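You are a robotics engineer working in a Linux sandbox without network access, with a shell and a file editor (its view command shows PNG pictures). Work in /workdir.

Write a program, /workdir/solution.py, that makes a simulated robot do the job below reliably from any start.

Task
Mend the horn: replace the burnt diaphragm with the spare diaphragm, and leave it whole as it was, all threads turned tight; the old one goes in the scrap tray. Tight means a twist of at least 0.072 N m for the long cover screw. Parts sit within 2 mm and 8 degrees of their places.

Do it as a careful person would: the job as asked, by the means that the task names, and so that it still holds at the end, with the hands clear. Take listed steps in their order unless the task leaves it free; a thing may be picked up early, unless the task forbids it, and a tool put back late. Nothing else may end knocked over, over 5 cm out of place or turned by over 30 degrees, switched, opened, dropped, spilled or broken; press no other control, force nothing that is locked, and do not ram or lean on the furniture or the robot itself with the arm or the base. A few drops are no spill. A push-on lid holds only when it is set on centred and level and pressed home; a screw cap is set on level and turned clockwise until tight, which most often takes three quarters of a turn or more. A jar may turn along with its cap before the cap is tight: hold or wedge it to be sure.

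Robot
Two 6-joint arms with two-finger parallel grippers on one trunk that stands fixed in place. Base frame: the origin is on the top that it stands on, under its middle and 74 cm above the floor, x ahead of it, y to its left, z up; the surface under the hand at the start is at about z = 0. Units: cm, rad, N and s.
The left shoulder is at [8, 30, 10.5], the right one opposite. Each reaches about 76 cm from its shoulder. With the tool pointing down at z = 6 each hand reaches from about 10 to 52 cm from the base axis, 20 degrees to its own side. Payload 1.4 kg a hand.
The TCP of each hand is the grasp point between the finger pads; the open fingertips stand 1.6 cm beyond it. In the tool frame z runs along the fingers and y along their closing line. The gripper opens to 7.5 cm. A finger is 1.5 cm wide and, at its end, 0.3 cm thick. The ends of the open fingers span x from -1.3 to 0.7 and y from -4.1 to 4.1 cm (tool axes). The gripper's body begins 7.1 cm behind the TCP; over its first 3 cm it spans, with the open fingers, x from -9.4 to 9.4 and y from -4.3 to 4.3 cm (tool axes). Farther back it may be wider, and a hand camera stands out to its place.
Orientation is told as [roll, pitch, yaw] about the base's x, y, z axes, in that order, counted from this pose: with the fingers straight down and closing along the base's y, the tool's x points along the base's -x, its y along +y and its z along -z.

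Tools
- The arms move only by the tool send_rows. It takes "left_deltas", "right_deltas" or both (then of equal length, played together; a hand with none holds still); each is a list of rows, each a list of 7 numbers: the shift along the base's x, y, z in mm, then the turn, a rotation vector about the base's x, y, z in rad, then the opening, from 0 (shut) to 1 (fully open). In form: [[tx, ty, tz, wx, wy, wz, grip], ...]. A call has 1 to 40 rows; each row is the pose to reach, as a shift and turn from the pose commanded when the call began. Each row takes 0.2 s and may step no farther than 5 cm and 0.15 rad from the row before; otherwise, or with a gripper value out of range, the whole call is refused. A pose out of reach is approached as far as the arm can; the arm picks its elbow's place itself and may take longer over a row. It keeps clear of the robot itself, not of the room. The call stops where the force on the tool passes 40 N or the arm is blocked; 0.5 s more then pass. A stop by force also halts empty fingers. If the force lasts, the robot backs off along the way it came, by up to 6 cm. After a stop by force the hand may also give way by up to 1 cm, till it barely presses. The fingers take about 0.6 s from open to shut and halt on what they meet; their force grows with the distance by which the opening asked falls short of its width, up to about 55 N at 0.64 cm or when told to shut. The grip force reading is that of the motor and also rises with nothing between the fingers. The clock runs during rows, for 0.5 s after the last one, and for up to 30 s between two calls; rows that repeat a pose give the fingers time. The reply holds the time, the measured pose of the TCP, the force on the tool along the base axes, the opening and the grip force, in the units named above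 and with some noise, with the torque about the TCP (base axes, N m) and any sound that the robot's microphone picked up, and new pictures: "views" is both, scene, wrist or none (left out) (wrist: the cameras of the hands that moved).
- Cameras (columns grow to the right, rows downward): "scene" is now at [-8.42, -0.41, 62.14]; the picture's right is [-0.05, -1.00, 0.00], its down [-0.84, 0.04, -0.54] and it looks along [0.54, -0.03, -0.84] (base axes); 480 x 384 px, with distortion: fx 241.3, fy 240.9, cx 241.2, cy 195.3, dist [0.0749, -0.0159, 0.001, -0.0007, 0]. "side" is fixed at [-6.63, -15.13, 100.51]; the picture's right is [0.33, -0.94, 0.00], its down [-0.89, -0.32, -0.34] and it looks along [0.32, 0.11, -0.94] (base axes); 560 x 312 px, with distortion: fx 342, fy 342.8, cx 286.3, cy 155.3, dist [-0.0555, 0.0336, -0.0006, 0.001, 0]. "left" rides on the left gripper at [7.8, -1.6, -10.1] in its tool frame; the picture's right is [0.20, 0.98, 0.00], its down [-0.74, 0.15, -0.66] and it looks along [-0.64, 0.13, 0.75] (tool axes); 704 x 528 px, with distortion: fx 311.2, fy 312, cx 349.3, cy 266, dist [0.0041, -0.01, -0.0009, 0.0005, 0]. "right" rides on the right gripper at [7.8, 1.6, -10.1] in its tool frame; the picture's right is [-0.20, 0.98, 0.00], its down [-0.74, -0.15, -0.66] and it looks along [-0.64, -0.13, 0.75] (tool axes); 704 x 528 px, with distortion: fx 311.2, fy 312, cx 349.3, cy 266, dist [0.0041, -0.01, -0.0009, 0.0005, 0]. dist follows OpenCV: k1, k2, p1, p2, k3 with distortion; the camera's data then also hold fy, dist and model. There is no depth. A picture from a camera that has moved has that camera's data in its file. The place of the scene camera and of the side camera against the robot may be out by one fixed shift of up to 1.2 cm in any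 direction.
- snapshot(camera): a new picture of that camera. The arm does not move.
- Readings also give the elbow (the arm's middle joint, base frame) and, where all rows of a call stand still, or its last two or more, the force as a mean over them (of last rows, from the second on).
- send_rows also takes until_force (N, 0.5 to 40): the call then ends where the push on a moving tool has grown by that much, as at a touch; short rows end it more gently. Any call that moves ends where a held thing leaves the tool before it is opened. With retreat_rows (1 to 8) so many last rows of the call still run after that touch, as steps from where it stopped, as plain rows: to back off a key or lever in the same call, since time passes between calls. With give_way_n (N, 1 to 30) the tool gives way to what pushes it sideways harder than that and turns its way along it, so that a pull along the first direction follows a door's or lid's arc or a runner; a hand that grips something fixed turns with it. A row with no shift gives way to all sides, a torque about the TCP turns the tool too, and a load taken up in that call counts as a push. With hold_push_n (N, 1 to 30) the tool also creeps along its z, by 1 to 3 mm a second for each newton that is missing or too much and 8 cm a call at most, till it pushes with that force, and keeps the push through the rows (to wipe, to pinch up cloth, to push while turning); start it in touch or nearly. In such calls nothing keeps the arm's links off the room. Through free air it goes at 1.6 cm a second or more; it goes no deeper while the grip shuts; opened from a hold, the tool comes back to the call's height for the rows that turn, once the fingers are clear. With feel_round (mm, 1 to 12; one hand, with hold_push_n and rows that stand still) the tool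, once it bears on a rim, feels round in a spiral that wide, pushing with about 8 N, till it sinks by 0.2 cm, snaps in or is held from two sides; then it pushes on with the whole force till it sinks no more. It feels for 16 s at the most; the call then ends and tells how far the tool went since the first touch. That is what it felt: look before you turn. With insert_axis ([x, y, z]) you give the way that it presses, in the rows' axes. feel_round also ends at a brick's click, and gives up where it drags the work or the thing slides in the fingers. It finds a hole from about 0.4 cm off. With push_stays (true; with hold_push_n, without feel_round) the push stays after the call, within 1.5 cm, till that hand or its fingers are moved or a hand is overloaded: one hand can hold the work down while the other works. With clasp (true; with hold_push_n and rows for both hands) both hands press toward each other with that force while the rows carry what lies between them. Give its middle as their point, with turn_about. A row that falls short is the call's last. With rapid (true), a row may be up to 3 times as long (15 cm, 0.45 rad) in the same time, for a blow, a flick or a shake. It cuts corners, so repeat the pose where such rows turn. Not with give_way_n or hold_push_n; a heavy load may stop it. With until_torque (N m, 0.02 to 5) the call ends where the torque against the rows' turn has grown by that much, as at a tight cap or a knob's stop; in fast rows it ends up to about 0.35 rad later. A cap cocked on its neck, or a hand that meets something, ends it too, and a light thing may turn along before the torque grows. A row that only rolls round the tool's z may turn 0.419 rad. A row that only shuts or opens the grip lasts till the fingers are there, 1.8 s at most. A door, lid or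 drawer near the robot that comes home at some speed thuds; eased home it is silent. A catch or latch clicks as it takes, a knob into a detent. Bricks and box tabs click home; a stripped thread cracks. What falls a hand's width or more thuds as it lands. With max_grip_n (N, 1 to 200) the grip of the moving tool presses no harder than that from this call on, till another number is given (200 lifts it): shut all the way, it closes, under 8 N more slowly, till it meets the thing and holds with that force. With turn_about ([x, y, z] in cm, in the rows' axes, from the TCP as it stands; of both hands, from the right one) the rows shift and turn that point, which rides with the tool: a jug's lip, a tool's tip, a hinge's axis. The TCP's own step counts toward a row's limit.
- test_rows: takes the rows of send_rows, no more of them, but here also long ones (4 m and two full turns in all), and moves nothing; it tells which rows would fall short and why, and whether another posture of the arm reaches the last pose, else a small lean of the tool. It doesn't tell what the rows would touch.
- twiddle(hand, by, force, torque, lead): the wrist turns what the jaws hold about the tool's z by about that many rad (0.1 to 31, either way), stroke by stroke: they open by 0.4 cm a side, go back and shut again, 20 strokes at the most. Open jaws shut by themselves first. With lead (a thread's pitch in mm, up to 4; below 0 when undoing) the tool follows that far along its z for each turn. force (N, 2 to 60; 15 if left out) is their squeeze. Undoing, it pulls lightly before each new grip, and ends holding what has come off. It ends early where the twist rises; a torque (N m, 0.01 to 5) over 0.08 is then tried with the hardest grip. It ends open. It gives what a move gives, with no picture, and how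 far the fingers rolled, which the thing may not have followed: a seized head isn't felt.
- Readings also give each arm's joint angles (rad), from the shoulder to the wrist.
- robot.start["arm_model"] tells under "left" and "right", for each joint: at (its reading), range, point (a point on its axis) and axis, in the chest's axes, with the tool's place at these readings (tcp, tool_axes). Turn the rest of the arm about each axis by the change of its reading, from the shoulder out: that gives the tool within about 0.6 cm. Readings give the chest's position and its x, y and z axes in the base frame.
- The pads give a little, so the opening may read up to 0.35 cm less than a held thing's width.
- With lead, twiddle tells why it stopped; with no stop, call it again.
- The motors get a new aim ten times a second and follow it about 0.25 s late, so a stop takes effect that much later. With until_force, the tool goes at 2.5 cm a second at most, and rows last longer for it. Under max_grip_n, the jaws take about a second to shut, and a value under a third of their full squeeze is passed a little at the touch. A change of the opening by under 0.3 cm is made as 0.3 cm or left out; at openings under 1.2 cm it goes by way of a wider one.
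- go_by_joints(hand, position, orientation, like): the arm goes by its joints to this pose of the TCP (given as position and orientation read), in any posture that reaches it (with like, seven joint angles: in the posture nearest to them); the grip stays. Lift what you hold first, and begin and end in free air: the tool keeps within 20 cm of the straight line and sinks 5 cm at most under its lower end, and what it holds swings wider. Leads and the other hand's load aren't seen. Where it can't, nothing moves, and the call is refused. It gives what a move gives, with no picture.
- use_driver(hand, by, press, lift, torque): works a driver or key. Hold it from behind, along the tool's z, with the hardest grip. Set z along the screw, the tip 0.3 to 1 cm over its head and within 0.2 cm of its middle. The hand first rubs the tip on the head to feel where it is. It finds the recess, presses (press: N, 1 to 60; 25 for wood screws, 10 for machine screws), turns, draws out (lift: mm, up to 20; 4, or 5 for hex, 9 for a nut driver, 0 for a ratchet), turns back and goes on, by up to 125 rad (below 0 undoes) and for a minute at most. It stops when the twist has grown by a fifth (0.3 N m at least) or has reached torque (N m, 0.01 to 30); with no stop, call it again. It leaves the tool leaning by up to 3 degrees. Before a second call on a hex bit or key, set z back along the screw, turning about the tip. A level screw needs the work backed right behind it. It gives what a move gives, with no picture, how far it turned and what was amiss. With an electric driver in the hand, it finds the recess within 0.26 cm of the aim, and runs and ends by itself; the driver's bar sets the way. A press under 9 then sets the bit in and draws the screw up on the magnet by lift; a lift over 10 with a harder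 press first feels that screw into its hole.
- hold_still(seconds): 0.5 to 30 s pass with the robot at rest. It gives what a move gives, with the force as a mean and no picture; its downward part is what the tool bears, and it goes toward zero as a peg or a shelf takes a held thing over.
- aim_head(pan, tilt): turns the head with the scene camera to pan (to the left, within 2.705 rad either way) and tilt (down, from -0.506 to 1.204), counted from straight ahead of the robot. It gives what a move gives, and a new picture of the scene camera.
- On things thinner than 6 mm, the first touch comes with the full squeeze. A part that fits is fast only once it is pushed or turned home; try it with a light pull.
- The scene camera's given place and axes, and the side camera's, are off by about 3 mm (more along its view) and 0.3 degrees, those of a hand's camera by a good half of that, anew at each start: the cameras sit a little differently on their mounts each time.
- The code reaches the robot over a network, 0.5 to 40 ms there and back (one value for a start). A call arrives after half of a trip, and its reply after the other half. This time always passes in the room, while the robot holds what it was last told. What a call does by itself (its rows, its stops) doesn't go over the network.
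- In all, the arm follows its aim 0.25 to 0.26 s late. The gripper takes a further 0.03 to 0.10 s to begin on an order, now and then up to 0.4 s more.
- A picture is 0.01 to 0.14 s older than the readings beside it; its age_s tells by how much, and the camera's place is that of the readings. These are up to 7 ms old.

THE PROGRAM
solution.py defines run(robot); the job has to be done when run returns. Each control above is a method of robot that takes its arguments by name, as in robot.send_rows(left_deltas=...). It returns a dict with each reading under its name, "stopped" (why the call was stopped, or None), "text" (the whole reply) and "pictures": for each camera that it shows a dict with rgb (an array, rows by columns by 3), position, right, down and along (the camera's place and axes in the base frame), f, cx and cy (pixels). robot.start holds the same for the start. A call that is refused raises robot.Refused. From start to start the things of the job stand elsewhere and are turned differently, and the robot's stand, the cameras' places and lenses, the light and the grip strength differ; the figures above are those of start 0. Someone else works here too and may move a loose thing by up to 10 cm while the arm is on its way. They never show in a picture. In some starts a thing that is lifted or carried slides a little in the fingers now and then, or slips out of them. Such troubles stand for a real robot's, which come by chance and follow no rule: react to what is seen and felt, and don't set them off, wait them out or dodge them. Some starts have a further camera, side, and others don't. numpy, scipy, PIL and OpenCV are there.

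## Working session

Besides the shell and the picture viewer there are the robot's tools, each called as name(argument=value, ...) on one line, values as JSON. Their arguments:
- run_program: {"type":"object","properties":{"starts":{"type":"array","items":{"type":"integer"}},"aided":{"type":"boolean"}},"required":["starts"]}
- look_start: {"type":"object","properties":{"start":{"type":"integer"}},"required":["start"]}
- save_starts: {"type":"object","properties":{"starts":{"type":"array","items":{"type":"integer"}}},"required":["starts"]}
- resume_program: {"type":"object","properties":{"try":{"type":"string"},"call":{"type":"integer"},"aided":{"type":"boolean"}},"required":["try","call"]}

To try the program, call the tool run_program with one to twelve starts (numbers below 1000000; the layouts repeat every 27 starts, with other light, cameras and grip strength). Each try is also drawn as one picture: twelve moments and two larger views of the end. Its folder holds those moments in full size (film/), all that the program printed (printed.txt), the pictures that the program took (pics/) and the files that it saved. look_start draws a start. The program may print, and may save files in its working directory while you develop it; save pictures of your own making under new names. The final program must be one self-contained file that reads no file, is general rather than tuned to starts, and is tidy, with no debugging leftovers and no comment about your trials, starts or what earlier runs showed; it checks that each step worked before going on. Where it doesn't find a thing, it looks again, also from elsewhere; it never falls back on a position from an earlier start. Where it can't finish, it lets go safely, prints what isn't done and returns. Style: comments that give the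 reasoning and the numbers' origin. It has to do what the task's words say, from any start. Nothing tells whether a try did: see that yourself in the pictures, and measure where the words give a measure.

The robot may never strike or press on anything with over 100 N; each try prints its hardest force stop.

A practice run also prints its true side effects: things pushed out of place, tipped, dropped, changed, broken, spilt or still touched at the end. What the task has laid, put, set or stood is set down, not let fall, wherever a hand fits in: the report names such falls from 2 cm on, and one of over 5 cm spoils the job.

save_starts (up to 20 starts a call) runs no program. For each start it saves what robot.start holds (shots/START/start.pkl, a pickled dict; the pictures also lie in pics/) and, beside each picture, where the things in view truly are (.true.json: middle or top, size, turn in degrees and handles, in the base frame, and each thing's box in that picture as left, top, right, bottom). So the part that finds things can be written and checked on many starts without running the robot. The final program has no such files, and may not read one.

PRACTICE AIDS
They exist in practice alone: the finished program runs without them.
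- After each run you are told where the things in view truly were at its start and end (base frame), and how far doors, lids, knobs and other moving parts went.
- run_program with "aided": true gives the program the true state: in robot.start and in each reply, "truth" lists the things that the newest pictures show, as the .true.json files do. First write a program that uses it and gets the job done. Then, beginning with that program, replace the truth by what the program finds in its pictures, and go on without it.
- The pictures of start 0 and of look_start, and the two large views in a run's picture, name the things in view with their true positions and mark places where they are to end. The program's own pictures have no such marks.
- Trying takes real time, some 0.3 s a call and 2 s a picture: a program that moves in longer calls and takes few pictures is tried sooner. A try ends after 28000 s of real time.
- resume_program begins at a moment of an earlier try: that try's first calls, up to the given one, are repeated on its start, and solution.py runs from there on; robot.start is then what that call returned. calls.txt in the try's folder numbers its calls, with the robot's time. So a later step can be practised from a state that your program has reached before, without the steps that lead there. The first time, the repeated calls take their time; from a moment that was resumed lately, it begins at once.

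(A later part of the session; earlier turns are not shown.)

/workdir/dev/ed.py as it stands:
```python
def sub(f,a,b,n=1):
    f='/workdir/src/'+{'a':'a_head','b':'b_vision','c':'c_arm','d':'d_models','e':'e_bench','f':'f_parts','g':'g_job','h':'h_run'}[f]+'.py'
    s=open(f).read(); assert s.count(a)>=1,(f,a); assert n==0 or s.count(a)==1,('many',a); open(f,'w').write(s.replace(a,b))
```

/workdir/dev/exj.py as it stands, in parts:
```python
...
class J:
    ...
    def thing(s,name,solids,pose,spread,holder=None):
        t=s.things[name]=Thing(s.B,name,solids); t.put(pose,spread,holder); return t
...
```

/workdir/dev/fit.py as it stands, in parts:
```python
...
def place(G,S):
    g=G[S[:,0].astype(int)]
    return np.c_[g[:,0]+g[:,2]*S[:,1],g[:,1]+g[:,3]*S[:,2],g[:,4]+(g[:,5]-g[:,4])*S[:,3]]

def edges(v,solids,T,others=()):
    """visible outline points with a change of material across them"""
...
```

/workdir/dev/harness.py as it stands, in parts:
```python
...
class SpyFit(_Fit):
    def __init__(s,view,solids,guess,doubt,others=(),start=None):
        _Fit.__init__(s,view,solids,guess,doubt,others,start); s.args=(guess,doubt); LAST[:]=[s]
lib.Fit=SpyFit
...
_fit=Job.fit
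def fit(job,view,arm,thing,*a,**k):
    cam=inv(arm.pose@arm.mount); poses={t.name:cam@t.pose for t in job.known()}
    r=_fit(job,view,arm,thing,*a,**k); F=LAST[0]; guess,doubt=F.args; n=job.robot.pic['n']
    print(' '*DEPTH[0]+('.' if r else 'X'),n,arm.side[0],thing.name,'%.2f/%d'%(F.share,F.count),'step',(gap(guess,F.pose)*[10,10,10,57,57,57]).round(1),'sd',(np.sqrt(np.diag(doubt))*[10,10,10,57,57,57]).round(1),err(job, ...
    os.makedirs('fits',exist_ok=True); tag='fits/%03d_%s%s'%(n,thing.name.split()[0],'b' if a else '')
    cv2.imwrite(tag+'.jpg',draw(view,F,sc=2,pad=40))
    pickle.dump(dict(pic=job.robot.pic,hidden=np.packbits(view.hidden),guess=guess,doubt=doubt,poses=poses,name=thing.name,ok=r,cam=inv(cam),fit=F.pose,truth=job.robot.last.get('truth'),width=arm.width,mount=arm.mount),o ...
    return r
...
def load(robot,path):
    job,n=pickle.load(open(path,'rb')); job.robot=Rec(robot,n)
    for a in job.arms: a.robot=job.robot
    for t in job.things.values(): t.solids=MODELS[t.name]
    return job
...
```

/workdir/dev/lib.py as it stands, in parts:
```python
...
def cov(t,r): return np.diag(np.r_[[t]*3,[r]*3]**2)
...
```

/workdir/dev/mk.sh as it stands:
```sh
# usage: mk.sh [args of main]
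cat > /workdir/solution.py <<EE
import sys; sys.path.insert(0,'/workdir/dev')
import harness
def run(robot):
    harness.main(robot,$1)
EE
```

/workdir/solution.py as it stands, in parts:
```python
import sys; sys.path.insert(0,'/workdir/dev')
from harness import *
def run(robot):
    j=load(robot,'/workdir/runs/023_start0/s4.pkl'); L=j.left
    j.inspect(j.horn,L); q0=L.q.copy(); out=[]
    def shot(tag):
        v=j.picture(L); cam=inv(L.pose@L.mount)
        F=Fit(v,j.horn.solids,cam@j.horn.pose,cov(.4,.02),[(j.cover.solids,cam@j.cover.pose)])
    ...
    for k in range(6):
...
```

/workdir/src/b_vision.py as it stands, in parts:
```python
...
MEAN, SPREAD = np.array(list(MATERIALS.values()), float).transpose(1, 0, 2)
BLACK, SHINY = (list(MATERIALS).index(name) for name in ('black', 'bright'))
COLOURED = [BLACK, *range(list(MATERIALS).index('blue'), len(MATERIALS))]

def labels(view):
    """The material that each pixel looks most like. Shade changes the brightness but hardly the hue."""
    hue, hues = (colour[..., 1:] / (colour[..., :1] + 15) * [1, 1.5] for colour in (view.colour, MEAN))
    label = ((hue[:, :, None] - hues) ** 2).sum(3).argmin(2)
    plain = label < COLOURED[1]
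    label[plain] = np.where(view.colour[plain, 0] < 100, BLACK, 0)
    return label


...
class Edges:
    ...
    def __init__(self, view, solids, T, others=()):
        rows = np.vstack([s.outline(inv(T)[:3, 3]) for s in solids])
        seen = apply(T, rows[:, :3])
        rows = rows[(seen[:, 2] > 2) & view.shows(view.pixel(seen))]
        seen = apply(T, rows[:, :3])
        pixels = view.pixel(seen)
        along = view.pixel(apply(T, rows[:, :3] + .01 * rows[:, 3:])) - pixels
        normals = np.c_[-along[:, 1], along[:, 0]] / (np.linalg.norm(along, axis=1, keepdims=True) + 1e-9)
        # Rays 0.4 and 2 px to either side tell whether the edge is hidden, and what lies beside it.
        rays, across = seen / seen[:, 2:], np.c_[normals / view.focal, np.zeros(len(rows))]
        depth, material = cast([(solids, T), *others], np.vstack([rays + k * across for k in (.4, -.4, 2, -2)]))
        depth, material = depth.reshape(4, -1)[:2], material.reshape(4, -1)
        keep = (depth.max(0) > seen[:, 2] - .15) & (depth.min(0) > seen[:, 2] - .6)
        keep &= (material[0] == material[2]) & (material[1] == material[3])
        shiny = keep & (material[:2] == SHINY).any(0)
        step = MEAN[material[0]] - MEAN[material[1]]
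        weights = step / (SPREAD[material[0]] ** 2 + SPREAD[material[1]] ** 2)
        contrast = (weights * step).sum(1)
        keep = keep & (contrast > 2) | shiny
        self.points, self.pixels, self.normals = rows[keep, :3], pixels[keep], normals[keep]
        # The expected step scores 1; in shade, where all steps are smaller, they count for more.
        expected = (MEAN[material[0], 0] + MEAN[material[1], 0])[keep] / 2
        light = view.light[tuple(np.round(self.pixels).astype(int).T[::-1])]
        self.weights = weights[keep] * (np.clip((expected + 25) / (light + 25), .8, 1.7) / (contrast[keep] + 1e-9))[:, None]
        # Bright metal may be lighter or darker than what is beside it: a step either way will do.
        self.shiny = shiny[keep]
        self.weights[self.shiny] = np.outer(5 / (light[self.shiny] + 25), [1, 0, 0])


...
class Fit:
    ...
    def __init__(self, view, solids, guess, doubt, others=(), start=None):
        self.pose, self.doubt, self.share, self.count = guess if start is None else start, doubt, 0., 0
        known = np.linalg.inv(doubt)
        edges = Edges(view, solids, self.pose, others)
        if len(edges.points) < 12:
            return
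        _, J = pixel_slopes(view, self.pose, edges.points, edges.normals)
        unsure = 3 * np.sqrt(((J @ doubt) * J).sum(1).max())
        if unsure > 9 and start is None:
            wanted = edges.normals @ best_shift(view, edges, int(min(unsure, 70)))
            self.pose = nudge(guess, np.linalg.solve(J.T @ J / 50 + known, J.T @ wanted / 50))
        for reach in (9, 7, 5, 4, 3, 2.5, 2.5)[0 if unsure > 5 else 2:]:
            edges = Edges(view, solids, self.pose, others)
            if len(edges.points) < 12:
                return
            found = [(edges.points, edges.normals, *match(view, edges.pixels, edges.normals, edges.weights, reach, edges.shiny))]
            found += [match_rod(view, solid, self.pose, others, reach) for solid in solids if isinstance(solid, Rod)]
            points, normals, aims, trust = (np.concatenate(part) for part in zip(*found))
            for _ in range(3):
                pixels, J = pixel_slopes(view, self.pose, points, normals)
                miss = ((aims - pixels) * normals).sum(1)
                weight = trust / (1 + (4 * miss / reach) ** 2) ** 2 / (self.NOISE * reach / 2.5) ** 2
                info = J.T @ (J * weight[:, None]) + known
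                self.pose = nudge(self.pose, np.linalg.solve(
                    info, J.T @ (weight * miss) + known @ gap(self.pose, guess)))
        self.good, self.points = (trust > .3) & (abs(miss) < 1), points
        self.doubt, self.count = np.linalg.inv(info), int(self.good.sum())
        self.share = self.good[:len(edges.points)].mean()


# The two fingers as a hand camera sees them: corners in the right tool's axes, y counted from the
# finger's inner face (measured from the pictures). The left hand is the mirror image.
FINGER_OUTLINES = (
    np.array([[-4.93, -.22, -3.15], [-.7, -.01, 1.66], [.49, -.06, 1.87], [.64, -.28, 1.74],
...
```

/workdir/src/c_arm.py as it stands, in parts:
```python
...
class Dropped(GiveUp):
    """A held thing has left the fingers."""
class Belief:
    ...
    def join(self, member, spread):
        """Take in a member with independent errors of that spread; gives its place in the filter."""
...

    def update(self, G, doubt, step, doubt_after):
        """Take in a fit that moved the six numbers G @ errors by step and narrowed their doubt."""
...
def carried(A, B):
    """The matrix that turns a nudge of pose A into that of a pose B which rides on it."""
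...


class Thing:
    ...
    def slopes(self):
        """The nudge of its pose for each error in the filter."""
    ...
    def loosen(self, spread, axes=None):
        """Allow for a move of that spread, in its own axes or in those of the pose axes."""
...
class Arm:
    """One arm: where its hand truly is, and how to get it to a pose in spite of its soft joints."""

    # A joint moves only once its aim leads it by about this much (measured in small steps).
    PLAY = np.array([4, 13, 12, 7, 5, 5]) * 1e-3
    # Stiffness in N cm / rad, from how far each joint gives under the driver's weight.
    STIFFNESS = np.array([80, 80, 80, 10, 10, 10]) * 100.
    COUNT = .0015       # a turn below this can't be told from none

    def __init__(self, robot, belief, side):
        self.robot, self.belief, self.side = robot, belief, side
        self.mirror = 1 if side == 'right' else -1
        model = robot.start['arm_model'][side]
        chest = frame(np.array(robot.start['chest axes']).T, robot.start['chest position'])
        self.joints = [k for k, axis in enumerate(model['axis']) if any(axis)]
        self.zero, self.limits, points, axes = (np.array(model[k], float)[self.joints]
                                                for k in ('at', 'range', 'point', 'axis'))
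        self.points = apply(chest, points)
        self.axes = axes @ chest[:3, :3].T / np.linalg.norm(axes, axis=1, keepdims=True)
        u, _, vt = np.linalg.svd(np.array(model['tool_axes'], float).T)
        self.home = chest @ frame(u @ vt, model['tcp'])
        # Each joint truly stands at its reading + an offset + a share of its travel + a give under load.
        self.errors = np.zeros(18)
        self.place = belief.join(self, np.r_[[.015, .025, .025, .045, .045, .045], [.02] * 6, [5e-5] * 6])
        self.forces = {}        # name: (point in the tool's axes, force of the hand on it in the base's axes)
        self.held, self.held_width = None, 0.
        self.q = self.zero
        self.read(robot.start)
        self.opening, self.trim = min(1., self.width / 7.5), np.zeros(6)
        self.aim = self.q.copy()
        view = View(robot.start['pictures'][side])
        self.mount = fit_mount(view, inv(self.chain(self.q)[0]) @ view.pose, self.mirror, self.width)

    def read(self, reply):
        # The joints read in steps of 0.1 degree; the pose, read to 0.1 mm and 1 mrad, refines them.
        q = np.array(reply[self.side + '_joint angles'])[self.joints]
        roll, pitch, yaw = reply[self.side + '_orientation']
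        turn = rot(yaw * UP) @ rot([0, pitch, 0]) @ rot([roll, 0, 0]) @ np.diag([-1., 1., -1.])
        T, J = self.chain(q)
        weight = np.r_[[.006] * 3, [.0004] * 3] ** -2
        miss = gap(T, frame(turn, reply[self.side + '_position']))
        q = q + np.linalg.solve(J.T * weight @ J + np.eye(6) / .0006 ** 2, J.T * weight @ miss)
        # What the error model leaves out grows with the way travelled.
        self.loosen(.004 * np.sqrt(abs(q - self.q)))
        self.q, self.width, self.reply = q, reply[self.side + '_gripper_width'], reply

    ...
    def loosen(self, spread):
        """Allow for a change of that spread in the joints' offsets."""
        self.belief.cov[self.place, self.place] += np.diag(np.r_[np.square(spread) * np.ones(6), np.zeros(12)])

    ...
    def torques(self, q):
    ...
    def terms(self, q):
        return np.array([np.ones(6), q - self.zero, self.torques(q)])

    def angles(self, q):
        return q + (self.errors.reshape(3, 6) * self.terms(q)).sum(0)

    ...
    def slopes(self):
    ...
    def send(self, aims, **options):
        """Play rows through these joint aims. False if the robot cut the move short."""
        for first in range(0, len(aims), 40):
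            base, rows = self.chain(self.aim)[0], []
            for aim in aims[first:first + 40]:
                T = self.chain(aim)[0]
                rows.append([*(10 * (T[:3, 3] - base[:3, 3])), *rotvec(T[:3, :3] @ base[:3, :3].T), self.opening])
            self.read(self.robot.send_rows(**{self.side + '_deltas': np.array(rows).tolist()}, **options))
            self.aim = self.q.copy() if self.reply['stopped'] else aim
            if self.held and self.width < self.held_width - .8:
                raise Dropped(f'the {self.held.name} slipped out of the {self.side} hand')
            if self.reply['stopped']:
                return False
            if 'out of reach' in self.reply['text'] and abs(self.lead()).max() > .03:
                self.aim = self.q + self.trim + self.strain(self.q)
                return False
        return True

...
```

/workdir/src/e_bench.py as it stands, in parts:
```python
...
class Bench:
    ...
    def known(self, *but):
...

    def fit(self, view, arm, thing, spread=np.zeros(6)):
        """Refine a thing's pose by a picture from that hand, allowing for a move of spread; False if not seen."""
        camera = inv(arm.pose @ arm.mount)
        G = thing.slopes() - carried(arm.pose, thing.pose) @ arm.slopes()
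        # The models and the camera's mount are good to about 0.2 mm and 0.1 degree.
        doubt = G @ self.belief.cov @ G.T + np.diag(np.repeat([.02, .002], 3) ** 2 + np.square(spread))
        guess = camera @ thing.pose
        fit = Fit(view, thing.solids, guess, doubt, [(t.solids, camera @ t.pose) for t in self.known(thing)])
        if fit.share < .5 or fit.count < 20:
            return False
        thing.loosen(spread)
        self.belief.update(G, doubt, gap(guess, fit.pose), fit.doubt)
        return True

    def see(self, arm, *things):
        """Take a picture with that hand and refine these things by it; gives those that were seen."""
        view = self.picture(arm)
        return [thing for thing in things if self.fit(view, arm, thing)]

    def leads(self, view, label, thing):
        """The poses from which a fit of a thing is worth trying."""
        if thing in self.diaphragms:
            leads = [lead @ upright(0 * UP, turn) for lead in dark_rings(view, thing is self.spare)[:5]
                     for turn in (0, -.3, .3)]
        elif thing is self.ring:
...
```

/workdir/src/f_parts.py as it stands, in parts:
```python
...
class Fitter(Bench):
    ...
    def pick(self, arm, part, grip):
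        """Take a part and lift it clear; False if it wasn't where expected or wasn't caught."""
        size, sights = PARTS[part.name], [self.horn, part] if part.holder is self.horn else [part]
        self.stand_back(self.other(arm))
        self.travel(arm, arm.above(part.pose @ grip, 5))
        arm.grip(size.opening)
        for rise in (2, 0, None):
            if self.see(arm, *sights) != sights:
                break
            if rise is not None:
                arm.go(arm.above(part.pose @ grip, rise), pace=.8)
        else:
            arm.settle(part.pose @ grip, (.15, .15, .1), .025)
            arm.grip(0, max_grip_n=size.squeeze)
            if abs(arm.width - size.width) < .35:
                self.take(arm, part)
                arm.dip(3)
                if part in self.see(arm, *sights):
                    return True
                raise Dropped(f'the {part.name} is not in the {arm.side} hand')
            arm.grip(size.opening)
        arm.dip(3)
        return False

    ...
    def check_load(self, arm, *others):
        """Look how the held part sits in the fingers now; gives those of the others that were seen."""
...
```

resume_program(try="023_start0", call=155)

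```text
start 0: the program ran to its end; ended at 308 s after 54 calls; force stops 0; side effects: hn drivers power is still touched; picture: runs/025_start0/film.png
truly, at the start (base frame, cm): spare diaphragm middle [18.2, -11.6, 0.8], turned 173.0 degrees; blue driver cover middle [38.2, -10.0, 9.8], turned -90.0 degrees; scrap top [38.8, 18.0, 0.4], turned -90.0 degrees; way bar (green end pushed in: it drives in; red: o middle [43.6, -42.7, 10.8], slid to -0.5 (shut -0.5, open 0.5); electric cross screwdriver middle [43.6, -43.1, 15.9], turned -13.0 degrees; electric cross screwdriver shaft middle [43.5, -43.2, 5.5], turned to 0.1 degrees (shut 0.0, open 360.0); scrap tray middle [38.8, 18.0, 1.5], turned -90.0 degrees; pink packing pad middle [28.3, -28.0, 0.4], turned -90.0 degrees; tool block middle [47.6, -44.2, 3.5], turned -13.0 degrees; cross screwdriver middle [51.6, -45.1, 10.1], turned -13.0 degrees; spirit bottle middle [23.3, -38.0, 4.1], turned -91.0 degrees; speaker horn middle [37.8, -10.0, 4.2], turned -90.0 degrees; leaflet middle [58.5, -14.1, 13.3], turned -89.0 degrees; screw block middle [26.8, 6.0, 1.3], turned -90.0 degrees
truly, at the end (base frame, cm): spare diaphragm middle [18.2, -11.6, 0.8], turned 173.0 degrees; blue driver cover middle [38.2, -10.0, 9.8], turned -90.0 degrees; long cover screw middle [41.9, -10.0, 9.4], turned 83.0 degrees; long cover screw middle [35.8, -6.4, 9.4], turned 26.0 degrees; long cover screw middle [35.8, -13.6, 9.4], turned -131.0 degrees; scrap top [38.8, 18.0, 0.4], turned -90.0 degrees; electric cross screwdriver middle [25.8, -33.0, 29.5], turned -8.0 degrees; way bar (green end pushed in: it drives in; red: o middle [26.0, -32.4, 24.4], slid to -0.5 (shut -0.5, open 0.5); electric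 cross screwdriver shaft middle [26.0, -32.9, 19.1], turned to 12947.2 degrees (shut 0.0, open 360.0); speaker horn middle [37.8, -10.0, 4.2], turned -90.0 degrees; screw block middle [26.8, 6.0, 1.3], turned -90.0 degrees; scrap tray middle [38.8, 18.0, 1.5], turned -90.0 degrees; spirit bottle middle [23.3, -38.0, 4.1], turned -91.0 degrees; pink packing pad middle [28.3, -28.0, 0.4], turned -90.0 degrees; leaflet middle [58.5, -14.1, 13.3], turned -89.0 degrees; cross screwdriver middle [51.6, -45.1, 10.1], turned -13.0 degrees
truly, parts that move: way bar (green end pushed in: it drives in; red: o slides from -5 (shut) to 5 (open) mm: -5 at the start, -5 to -5 on the way, -5 at the end; electric cross screwdriver shaft turns from 0 (shut) to 360 (open) degrees: 0.1 at the start, 0.1 to 12947.2 on the way, 12947.2 at the end
5  6.5 -4.5  5.6  5.9] joint err mrad [ 4.  -0.7  2.2 -2.4  1.9  1.9] seen [1.02 1.04 0.18 0.35 0.94 1.28]
(3, 0.05) 0.99 dq [ 2.  -2.2  6.6  5.4  3.9  5.2] joint err mrad [ 5.8 -0.8  2.3 -1.9  3.7  2.8] seen [ 1.43  1.1   0.26 -0.65  1.48  1.46]
(3, -0.05) 0.98 dq [  3.6  -2.5   7.3 -17.5   5.7   6.4] joint err mrad [ 3.9 -0.7  2.2 -2.8  1.5  1.4] seen [0.97 1.23 0.11 0.75 1.16 1.86]
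(3, 0.05) 0.99 dq [ 2.9 -2.1  6.5  7.3  4.7  5.8] joint err mrad [ 4.6 -0.4  1.5 -2.1  2.9  1.8] seen [ 0.92  1.12  0.07 -0.12  1.77  1.49]
(4, 0.05) 0.98 dq [ 4.3 -2.2  6.6 -1.1 16.4  6.9] joint err mrad [ 3.6 -0.9  2.5 -3.2  4.   0.8] seen [ 0.11  0.63  0.04 -0.48  3.28  0.7 ]
(4, -0.05) 0.99 dq [ 3.5 -2.8  7.2 -3.6 -4.7  5.8] joint err mrad [ 4.1  0.3  1.1 -2.2  0.9  2.1] seen [1.22 1.47 0.22 0.86 0.16 1.88]
(4, 0.05) 0.99 dq [ 4.  -3.   7.  -3.7 16.5  5.9] joint err mrad [ 3.6 -0.3  1.9 -3.   3.9  1.3] seen [ 0.11  0.7   0.15 -0.5   2.81  0.32]
(5, 0.05) 0.99 dq [ 2.1 -2.7  6.8 -3.7  8.5  9.8] joint err mrad [ 5.4 -0.4  2.1 -3.1  4.4  2.8] seen [ 0.78  1.22  0.13 -0.21  2.55  0.66]
(5, -0.05) 0.99 dq [ 4.5 -2.5  6.5 -7.7  8.4  2.1] joint err mrad [ 2.7 -0.8  2.1 -2.2  2.6  1.8] seen [ 0.37  0.47  0.16 -0.06  1.39 -0.19]
(5, 0.05) 0.99 dq [ 3.7 -1.7  5.6 -8.8  8.3 12.8] joint err mrad [ 3.5 -1.4  2.9 -2.7  3.   2.4] seen [ 0.61  0.66  0.06  0.32  1.64 -0.16]
(0, 'step') 0.98 dq [ 5.5 -3.4  7.1 -9.4  9.2 14.4] joint err mrad [ 2.   0.3  1.3 -2.1  2.6  1.3] seen [-0.05  0.34  0.3  -0.45  1.42 -0.55]
(0, 'step') 0.99 dq [ 7.9 -2.9  6.6 -9.2  9.8 11.8] joint err mrad [-0.4 -0.9  2.6 -2.8  1.5  2.5] seen [-0.58 -0.18  0.18  0.98  0.56 -3.24]
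(0, 'step') 0.99 dq [ 7.9 -2.9  6.6 -9.2  9.8 11.8] joint err mrad [-0.5 -0.7  2.4 -2.7  1.3  2.2] seen [-0.57 -0.17  0.19  0.95  0.47 -3.03]
(0, 'step') 0.97 dq [10.5 -2.6  6.2 -9.3  9.1  7.2] joint err mrad [ 0.1 -0.9  2.6 -2.6  2.6  1.5] seen [-0.69 -0.37  0.22 -0.07  1.55 -2.63]
(0, 'step') 0.98 dq [14.6 -3.1  6.5 -8.8 10.2  7.3] joint err mrad [-0.2  0.2  1.5 -2.4  1.5  1.2] seen [-0.64 -0.09  0.31  0.16  0.89 -2.01]
(0, 'step') 0.99 dq [16.2 -1.9  6.2 -9.9  5.3  7. ] joint err mrad [ 0.6 -1.3  2.3 -1.6  2.5  1.1] seen [-0.35 -0.38  0.04 -0.34  1.56 -1.74]
(0, 'step') 0.99 dq [17.6 -2.   6.1 -9.8  5.8  6.7] joint err mrad [-0.4 -1.1  2.5 -2.   2.4  1.6] seen [-0.74 -0.64  0.18 -0.19  1.23 -3.09]
(0, 'step') 0.99 dq [21.7 -3.1  6.5 -9.   5.4  7.3] joint err mrad [-0.1 -0.4  2.2 -2.7  2.9  1.1] seen [-0.93 -0.44  0.27 -0.42  1.91 -2.7 ]
```

```bash
cd /workdir && cut -c1-200 runs/025_start0/printed.txt | head -16
```

```text
> inspect(horn, left) #155 t237
 . 157 l horn 0.99/193 step [-0.5 -1.1  1.4 -0.1 -0.1 -0.1] sd [1.6 1.5 0.8 0.2 0.2 0.3] 
(0, 0.05) 0.99 dq [ 1.8 -1.1  4.7 -3.5 -2.2  1.3] joint err mrad [ 6.1  0.4  0.4 -1.4  3.6  3.1] seen [ 1.36  1.51  0.1  -0.31  1.29  1.45]
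(0, -0.05) 0.99 dq [-6.1 -2.   6.5 -4.3 -0.9  3.7] joint err mrad [ 0.3  0.   1.4 -1.7  2.9  2. ] seen [-0.69 -0.37  0.31 -0.6   1.2  -3.01]
(0, 0.05) 0.98 dq [ 6.6 -2.9  7.5 -4.1 -0.   5.2] joint err mrad [ 5.6 -0.1  1.7 -2.4  1.6  1.9] seen [1.72 1.72 0.29 0.38 0.62 3.17]
(1, 0.05) 0.99 dq [ 3.6 -3.5  8.2 -5.7  3.1  4.5] joint err mrad [ 5.   0.3  0.6 -0.9  2.2  2.3] seen [ 1.41  1.24  0.26 -0.41  0.44  1.87]
(1, -0.05) 0.99 dq [  4.2 -22.9   5.   -1.9   4.1   5.4] joint err mrad [ 4.1 -0.1  0.  -1.2  1.4  1. ] seen [ 0.98  1.41 -0.31  0.72  1.3   2.51]
(1, 0.05) 0.98 dq [ 2.5  6.6  4.4 -4.4  4.   6.5] joint err mrad [ 5.2 -0.6  2.6 -2.9  1.9  2.1] seen [1.5  1.48 0.32 0.38 0.9  2.44]
(2, 0.05) 0.98 dq [ 1.8 -1.4  7.7 -5.2  3.1  6.5] joint err mrad [ 5.3 -1.   2.2 -2.6  2.1  1.8] seen [1.43 1.51 0.02 0.63 1.39 2.61]
(2, -0.05) 0.99 dq [ 2.3 -2.2 -2.2 -6.8  2.7  5.2] joint err mrad [ 5.2  0.1  1.1 -1.6  3.4  2.4] seen [ 1.13  1.16  0.24 -0.58  1.37  1.3 ]
(2, 0.05) 0.98 dq [ 3.8 -1.5  6.5 -4.5  5.6  5.9] joint err mrad [ 4.  -0.7  2.2 -2.4  1.9  1.9] seen [1.02 1.04 0.18 0.35 0.94 1.28]
(3, 0.05) 0.99 dq [ 2.  -2.2  6.6  5.4  3.9  5.2] joint err mrad [ 5.8 -0.8  2.3 -1.9  3.7  2.8] seen [ 1.43  1.1   0.26 -0.65  1.48  1.46]
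(3, -0.05) 0.98 dq [  3.6  -2.5   7.3 -17.5   5.7   6.4] joint err mrad [ 3.9 -0.7  2.2 -2.8  1.5  1.4] seen [0.97 1.23 0.11 0.75 1.16 1.86]
(3, 0.05) 0.99 dq [ 2.9 -2.1  6.5  7.3  4.7  5.8] joint err mrad [ 4.6 -0.4  1.5 -2.1  2.9  1.8] seen [ 0.92  1.12  0.07 -0.12  1.77  1.49]
(4, 0.05) 0.98 dq [ 4.3 -2.2  6.6 -1.1 16.4  6.9] joint err mrad [ 3.6 -0.9  2.5 -3.2  4.   0.8] seen [ 0.11  0.63  0.04 -0.48  3.28  0.7 ]
(4, -0.05) 0.99 dq [ 3.5 -2.8  7.2 -3.6 -4.7  5.8] joint err mrad [ 4.1  0.3  1.1 -2.2  0.9  2.1] seen [1.22 1.47 0.22 0.86 0.16 1.88]
```

```bash
cd /workdir/dev && python - <<'E'
from ed import sub
sub('c','''    PLAY = np.array([4, 13, 12, 7, 5, 5]) * 1e-3
''','''    PLAY = np.array([6.5, 13, 12, 7, 5, 5]) * 1e-3
    # No weight rests on the first joint's gear, so the arm trails that motor by this much (seen by camera).
    BACKLASH = .0025
''')
sub('c','''        # Each joint truly stands at its reading + an offset + a share of its travel + a give under load.
        self.errors = np.zeros(18)
        self.place = belief.join(self, np.r_[[.015, .025, .025, .045, .045, .045], [.02] * 6, [5e-5] * 6])
''','''        # Each joint truly stands at its reading + an offset + a share of its travel + a give under load
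        # + a share of its backlash.
        self.errors = np.zeros(24)
        self.place = belief.join(self, np.r_[[.015, .025, .025, .045, .045, .045], [.02] * 6, [5e-5] * 6, [.4] * 6])
''')
sub('c','''        self.q = self.zero
        self.read(robot.start)
''','''        self.q, self.slack, self.trim = self.zero, np.zeros(6), np.zeros(6)
        self.read(robot.start)
''')
sub('c','''self.opening, self.trim = min(1., self.width / 7.5), np.zeros(6)
        self.aim = self.q.copy()''','''self.opening, self.aim = min(1., self.width / 7.5), self.q + self.slack''')
sub('c','''    def read(self, reply):
''','''    def read(self, reply, aims=()):
''')
sub('c','''        # What the error model leaves out grows with the way travelled.
        self.loosen(.004 * np.sqrt(abs(q - self.q)))
''','''        # The aims on the way here tell on which side of the backlash the arm was left.
        swing, before = self.q[0], self.slack[0]
        for aim in aims:
            swing = np.clip(swing, *(aim[0] - self.trim[0] + self.PLAY[0] * np.array([-1, 1])))
        self.slack[0] = np.clip(q[0] - swing, -self.BACKLASH, self.BACKLASH)
        q = q - self.slack
        # What the error model leaves out grows with the way travelled.
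        self.loosen(.004 * np.sqrt(abs(q - self.q)) + .15 * abs(self.slack[0] - before) * np.eye(6)[0])
''')
sub('c','''        self.belief.cov[self.place, self.place] += np.diag(np.r_[np.square(spread) * np.ones(6), np.zeros(12)])''',
'''        offsets = self.place.start + np.arange(6)
        self.belief.cov[offsets, offsets] += np.square(spread)''')
sub('c','q - self.zero, self.torques(q)])','q - self.zero, self.torques(q), self.slack])')
sub('c','self.errors.reshape(3, 6)','self.errors.reshape(4, 6)')
sub('c','''            self.read(self.robot.send_rows(**{self.side + '_deltas': np.array(rows).tolist()}, **options))
            self.aim = self.q.copy() if self.reply['stopped'] else aim''','''            reply = self.robot.send_rows(**{self.side + '_deltas': np.array(rows).tolist()}, **options)
            self.read(reply, [] if reply['stopped'] else aims[first:first + 40])
            self.aim = self.q + self.slack if reply['stopped'] else aim''')
s=open('/workdir/src/e_bench.py').read()
a=s.index('    def fit(self, view, arm, thing'); b=s.index('    def see(self, arm')
s=s[:a]+'''    def fit(self, view, arm, thing, spread=np.zeros(6)):
        """Refine a thing's pose by a picture from that hand, allowing for a move of spread; False if not seen."""
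        camera = inv(arm.pose @ arm.mount)
        guess, others = camera @ thing.pose, [(t.solids, camera @ t.pose) for t in self.known(thing)]
        G = thing.slopes() - carried(arm.pose, thing.pose) @ arm.slopes()
        # The models and the camera's mount are good to about 0.2 mm and 0.1 degree.
        doubt = G @ self.belief.cov @ G.T + np.diag(np.repeat([.02, .002], 3) ** 2 + np.square(spread))
        fit = Fit(view, thing.solids, guess, doubt, others)
        if fit.share < .85:
            # A joint may have jumped across its backlash, as it does when its load changes sides.
            jumps = [(a, 2 * Arm.BACKLASH * G[:, a.place][:, :6]) for a in self.arms]
            wider = doubt + sum(jump @ jump.T for _, jump in jumps)
            second = Fit(view, thing.solids, guess, wider, others)
            if second.count > 1.2 * fit.count + 3 and second.sound():
                fit, doubt = second, wider
                for jumper in (a for a, jump in jumps if abs(jump).max() > 1e-6):
                    jumper.loosen(2 * Arm.BACKLASH)
        if not fit.sound():
            return False
        thing.loosen(spread)
        self.belief.update(G, doubt, gap(guess, fit.pose), fit.doubt)
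        return True

'''+s[b:]
open('/workdir/src/e_bench.py','w').write(s)
sub('b','''        self.share = self.good[:len(edges.points)].mean()
''','''        self.share = self.good[:len(edges.points)].mean()

    def sound(self):
        """A fit in the wrong place gets a quarter of the outline at most; shade may cost a right one half."""
        return self.share > .42 and self.count >= 18
''')
sub('b','''BLACK, SHINY = (list(MATERIALS).index(name) for name in ('black', 'bright'))
COLOURED = [BLACK, *range(list(MATERIALS).index('blue'), len(MATERIALS))]''','''BLACK, STEEL, SHINY, BLUE = (list(MATERIALS).index(name) for name in ('black', 'steel', 'bright', 'blue'))
COLOURED = [BLACK, *range(BLUE, len(MATERIALS))]''')
sub('b','plain = label < COLOURED[1]','plain = label < BLUE')
sub('b','''        shiny = keep & (material[:2] == SHINY).any(0)
''','''        # The steel plate mirrors the blue cover, so no edge shows between the two.
        keep &= ~((material[:2] == STEEL).any(0) & (material[:2] == BLUE).any(0))
        shiny = keep & (material[:2] == SHINY).any(0)
''')
sub('f','''            if self.see(arm, *sights) != sights:
                break''','''            if not self.see(arm, *sights):
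                break''')
sub('f','''                if part in self.see(arm, *sights):
                    return True
                raise Dropped(f'the {part.name} is not in the {arm.side} hand')''','''                self.check_load(arm, *sights[:-1])
                return True''')
s=open('harness.py').read()
s=s.replace("LAST[:]=[s]","LAST.append(s)")
s=s.replace("r=_fit(job,view,arm,thing,*a,**k); F=LAST[0]; guess,doubt=F.args;","LAST.clear(); r=_fit(job,view,arm,thing,*a,**k); F=LAST[0]; guess,doubt=F.args; wide=len(LAST)>1 and LAST[1].count>1.2*F.count+3; F=LAST[-1] if wide else F;")
s=s.replace("('.' if r else 'X'),n,","('.' if r else 'X')+('w' if wide else ''),n,")
open('harness.py','w').write(s)
E
bash mk.sh ""
```

```text
(no output)
```

run_program(starts=[0], aided=true)

```text
start 0: the program ran to its end; ended at 644 s after 387 calls; force stops 0; side effects: hn drivers power is still touched; picture: runs/026_start0/film.png
truly, at the start (base frame, cm): spare diaphragm middle [18.2, -11.6, 0.8], turned 173.0 degrees; blue driver cover middle [38.2, -10.0, 9.8], turned -90.0 degrees; scrap top [38.8, 18.0, 0.4], turned -90.0 degrees; way bar (green end pushed in: it drives in; red: o middle [43.6, -42.7, 10.8], slid to -0.5 (shut -0.5, open 0.5); electric cross screwdriver middle [43.6, -43.1, 15.9], turned -13.0 degrees; electric cross screwdriver shaft middle [43.5, -43.2, 5.5], turned to 0.1 degrees (shut 0.0, open 360.0); scrap tray middle [38.8, 18.0, 1.5], turned -90.0 degrees; pink packing pad middle [28.3, -28.0, 0.4], turned -90.0 degrees; tool block middle [47.6, -44.2, 3.5], turned -13.0 degrees; cross screwdriver middle [51.6, -45.1, 10.1], turned -13.0 degrees; spirit bottle middle [23.3, -38.0, 4.1], turned -91.0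 degrees; speaker horn middle [37.8, -10.0, 4.2], turned -90.0 degrees; leaflet middle [58.5, -14.1, 13.3], turned -89.0 degrees; screw block middle [26.8, 6.0, 1.3], turned -90.0 degrees
truly, at the end (base frame, cm): spare diaphragm middle [18.2, -11.6, 0.8], turned 173.0 degrees; clamping ring middle [45.0, -1.6, 0.7], turned -112.0 degrees; blue driver cover middle [32.3, 34.9, 2.0], turned -28.0 degrees; burnt diaphragm middle [26.5, -7.6, 0.8], turned -94.0 degrees; scrap top [38.8, 18.0, 0.4], turned -90.0 degrees; electric cross screwdriver middle [26.0, -32.9, 29.4], turned -8.0 degrees; way bar (green end pushed in: it drives in; red: o middle [26.2, -32.4, 24.4], slid to -0.5 (shut -0.5, open 0.5); electric cross screwdriver shaft middle [26.2, -32.9, 19.0], turned to 13468.8 degrees (shut 0.0, open 360.0); speaker horn middle [37.8, -10.0, 4.2], turned -90.0 degrees; screw block middle [26.8, 6.0, 1.3], turned -90.0 degrees; scrap tray middle [38.8, 18.0, 1.5], turned -90.0 degrees; spirit bottle middle [23.3, -38.0, 4.1], turned -91.0 degrees; leaflet middle [58.5, -14.2, 13.3], turned -89.0 degrees; pink packing pad middle [28.3, -28.0, 0.4], turned -90.0 degrees; cross screwdriver middle [51.6, -45.1, 10.1], turned -13.0 degrees; tool block middle [47.6, -44.2, 3.5], turned -13.0 degrees
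truly, parts that move: way bar (green end pushed in: it drives in; red: o slides from -5 (shut) to 5 (open) mm: -5 at the start, -5 to -5 on the way, -5 at the end; electric cross screwdriver shaft turns from 0 (shut) to 360 (open) degrees: 0.1 at the start, 0.1 to 13468.8 on the way, 13468.8 at the end
.4] 
  . 362 l horn 0.98/175 step [0.8 0.4 0.1 0.  0.  0.2] sd [0.4 0.4 0.5 0.2 0.2 0.2] ERR [-9.4 -1.3 -0.2] mm yaw -1 tilt 0
  X 362 l burnt diaphragm 0.17/23 step [ 0.1  0.5 -0.1 -0.  -0.  -0.1] sd [0.7 0.6 0.3 0.2 0.2 0.4] 
  = left.settle([36.34 -9.46 10.3 ], (0.15,0.15,0.10), 0.03) True at [36.35 -9.49 10.31] w 7.51 F [-3.7, 2.2, -1.2] calls 1
  = left.grip(0) None at [36.46 -9.52 10.22] w 0.00 F [0.2, 0.0, 0.0] calls 1
  = left.grip(7.50) None at [36.46 -9.52 10.22] w 7.51 F [-0.7, 0.4, 0.7] calls 1
  = left.dip(3) 0.00 at [36.5  -9.41 13.26] w 7.51 F [2.1, -1.6, 0.4] calls 3
 < pick False
< scrap False
> inspect(horn, left) #368 t609
 . 370 l horn 0.99/235 step [-0.7 -0.8  0.2 -0.  -0.  -0.1] sd [0.8 0.9 1.5 0.2 0.2 0.2] ERR [-9.4 -1.3 -0.2] mm yaw -1 tilt 0
> scrap(burnt diaphragm) #370 t612
 > inspect(scrap tray, left) #370 t612
  . 372 l scrap tray 0.76/73 step [-1.1 -0.1 -1.4  0.1  0.2 -0.1] sd [1.1 1.3 0.8 0.2 0.2 0.3] ERR [-5.2  3.1 -0.5] mm yaw -0 tilt 0
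 > pick(left, burnt diaphragm, [-0.42  0.53  2.49]) #372 t616
  = left.grip(7.50) None at [36.04 -9.33 15.31] w 7.51 F [-1.9, 2.4, -1.8] calls 1
  . 375 l horn 0.97/123 step [ 1.6 -0.1  1.6 -0.2 -0.2  0.1] sd [1.8 1.6 1.6 0.2 0.2 0.3] ERR [-9.5 -1.3 -0.2] mm yaw -1 tilt 0
  .w 375 l burnt diaphragm 0.55/52 step [-2.2  2.6 -5.9  0.7  0.6 -0. ] sd [0.7 0.6 0.4 0.2 0.2 0.4] 
  .w 377 l horn 0.97/202 step [ 2.1 -3.6  5.5 -0.6 -0.6 -0.1] sd [0.9 0.9 0.7 0.2 0.2 0.3] ERR [-9.5 -1.3 -0.2] mm yaw -1 tilt 0
  X 377 l burnt diaphragm 0.14/17 step [ 0.   0.5 -0.2  0.  -0.  -0. ] sd [0.7 0.6 0.4 0.2 0.2 0.4] 
  . 379 l horn 0.98/174 step [-0.4 -0.5  0.2  0.1  0.   0. ] sd [0.5 0.4 0.6 0.2 0.2 0.2] ERR [-9.5 -1.4 -0.2] mm yaw -1 tilt 0
  X 379 l burnt diaphragm 0.12/17 step [ 0.   0.1 -0.1  0.   0.  -0. ] sd [0.7 0.6 0.3 0.2 0.2 0.4] 
  = left.settle([36.33 -9.45 10.3 ], (0.15,0.15,0.10), 0.03) True at [36.43 -9.49 10.27] w 7.51 F [-0.2, 0.2, 0.8] calls 1
  = left.grip(0) None at [36.32 -9.48 10.16] w 0.00 F [-1.1, 1.4, 0.6] calls 1
  = left.grip(7.50) None at [36.32 -9.49 10.16] w 7.48 F [-0.2, -0.1, -0.3] calls 1
  = left.dip(3) 0.29 at [36.2  -9.4  12.88] w 7.48 F [0.4, -0.2, -1.4] calls 3
 < pick False
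< scrap False
> inspect(horn, left) #385 t641
 . 387 l horn 0.99/238 step [ 0.8  0.6  0.2  0.  -0.1  0.1] sd [0.7 0.8 1.6 0.2 0.2 0.2] ERR [-9.4 -1.4 -0.2] mm yaw -1 tilt 0
FAILED lay the burnt diaphragm in the scrap tray GiveUp('the burnt diaphragm could not be moved')
['main', '<lambda>', 'persist']
```

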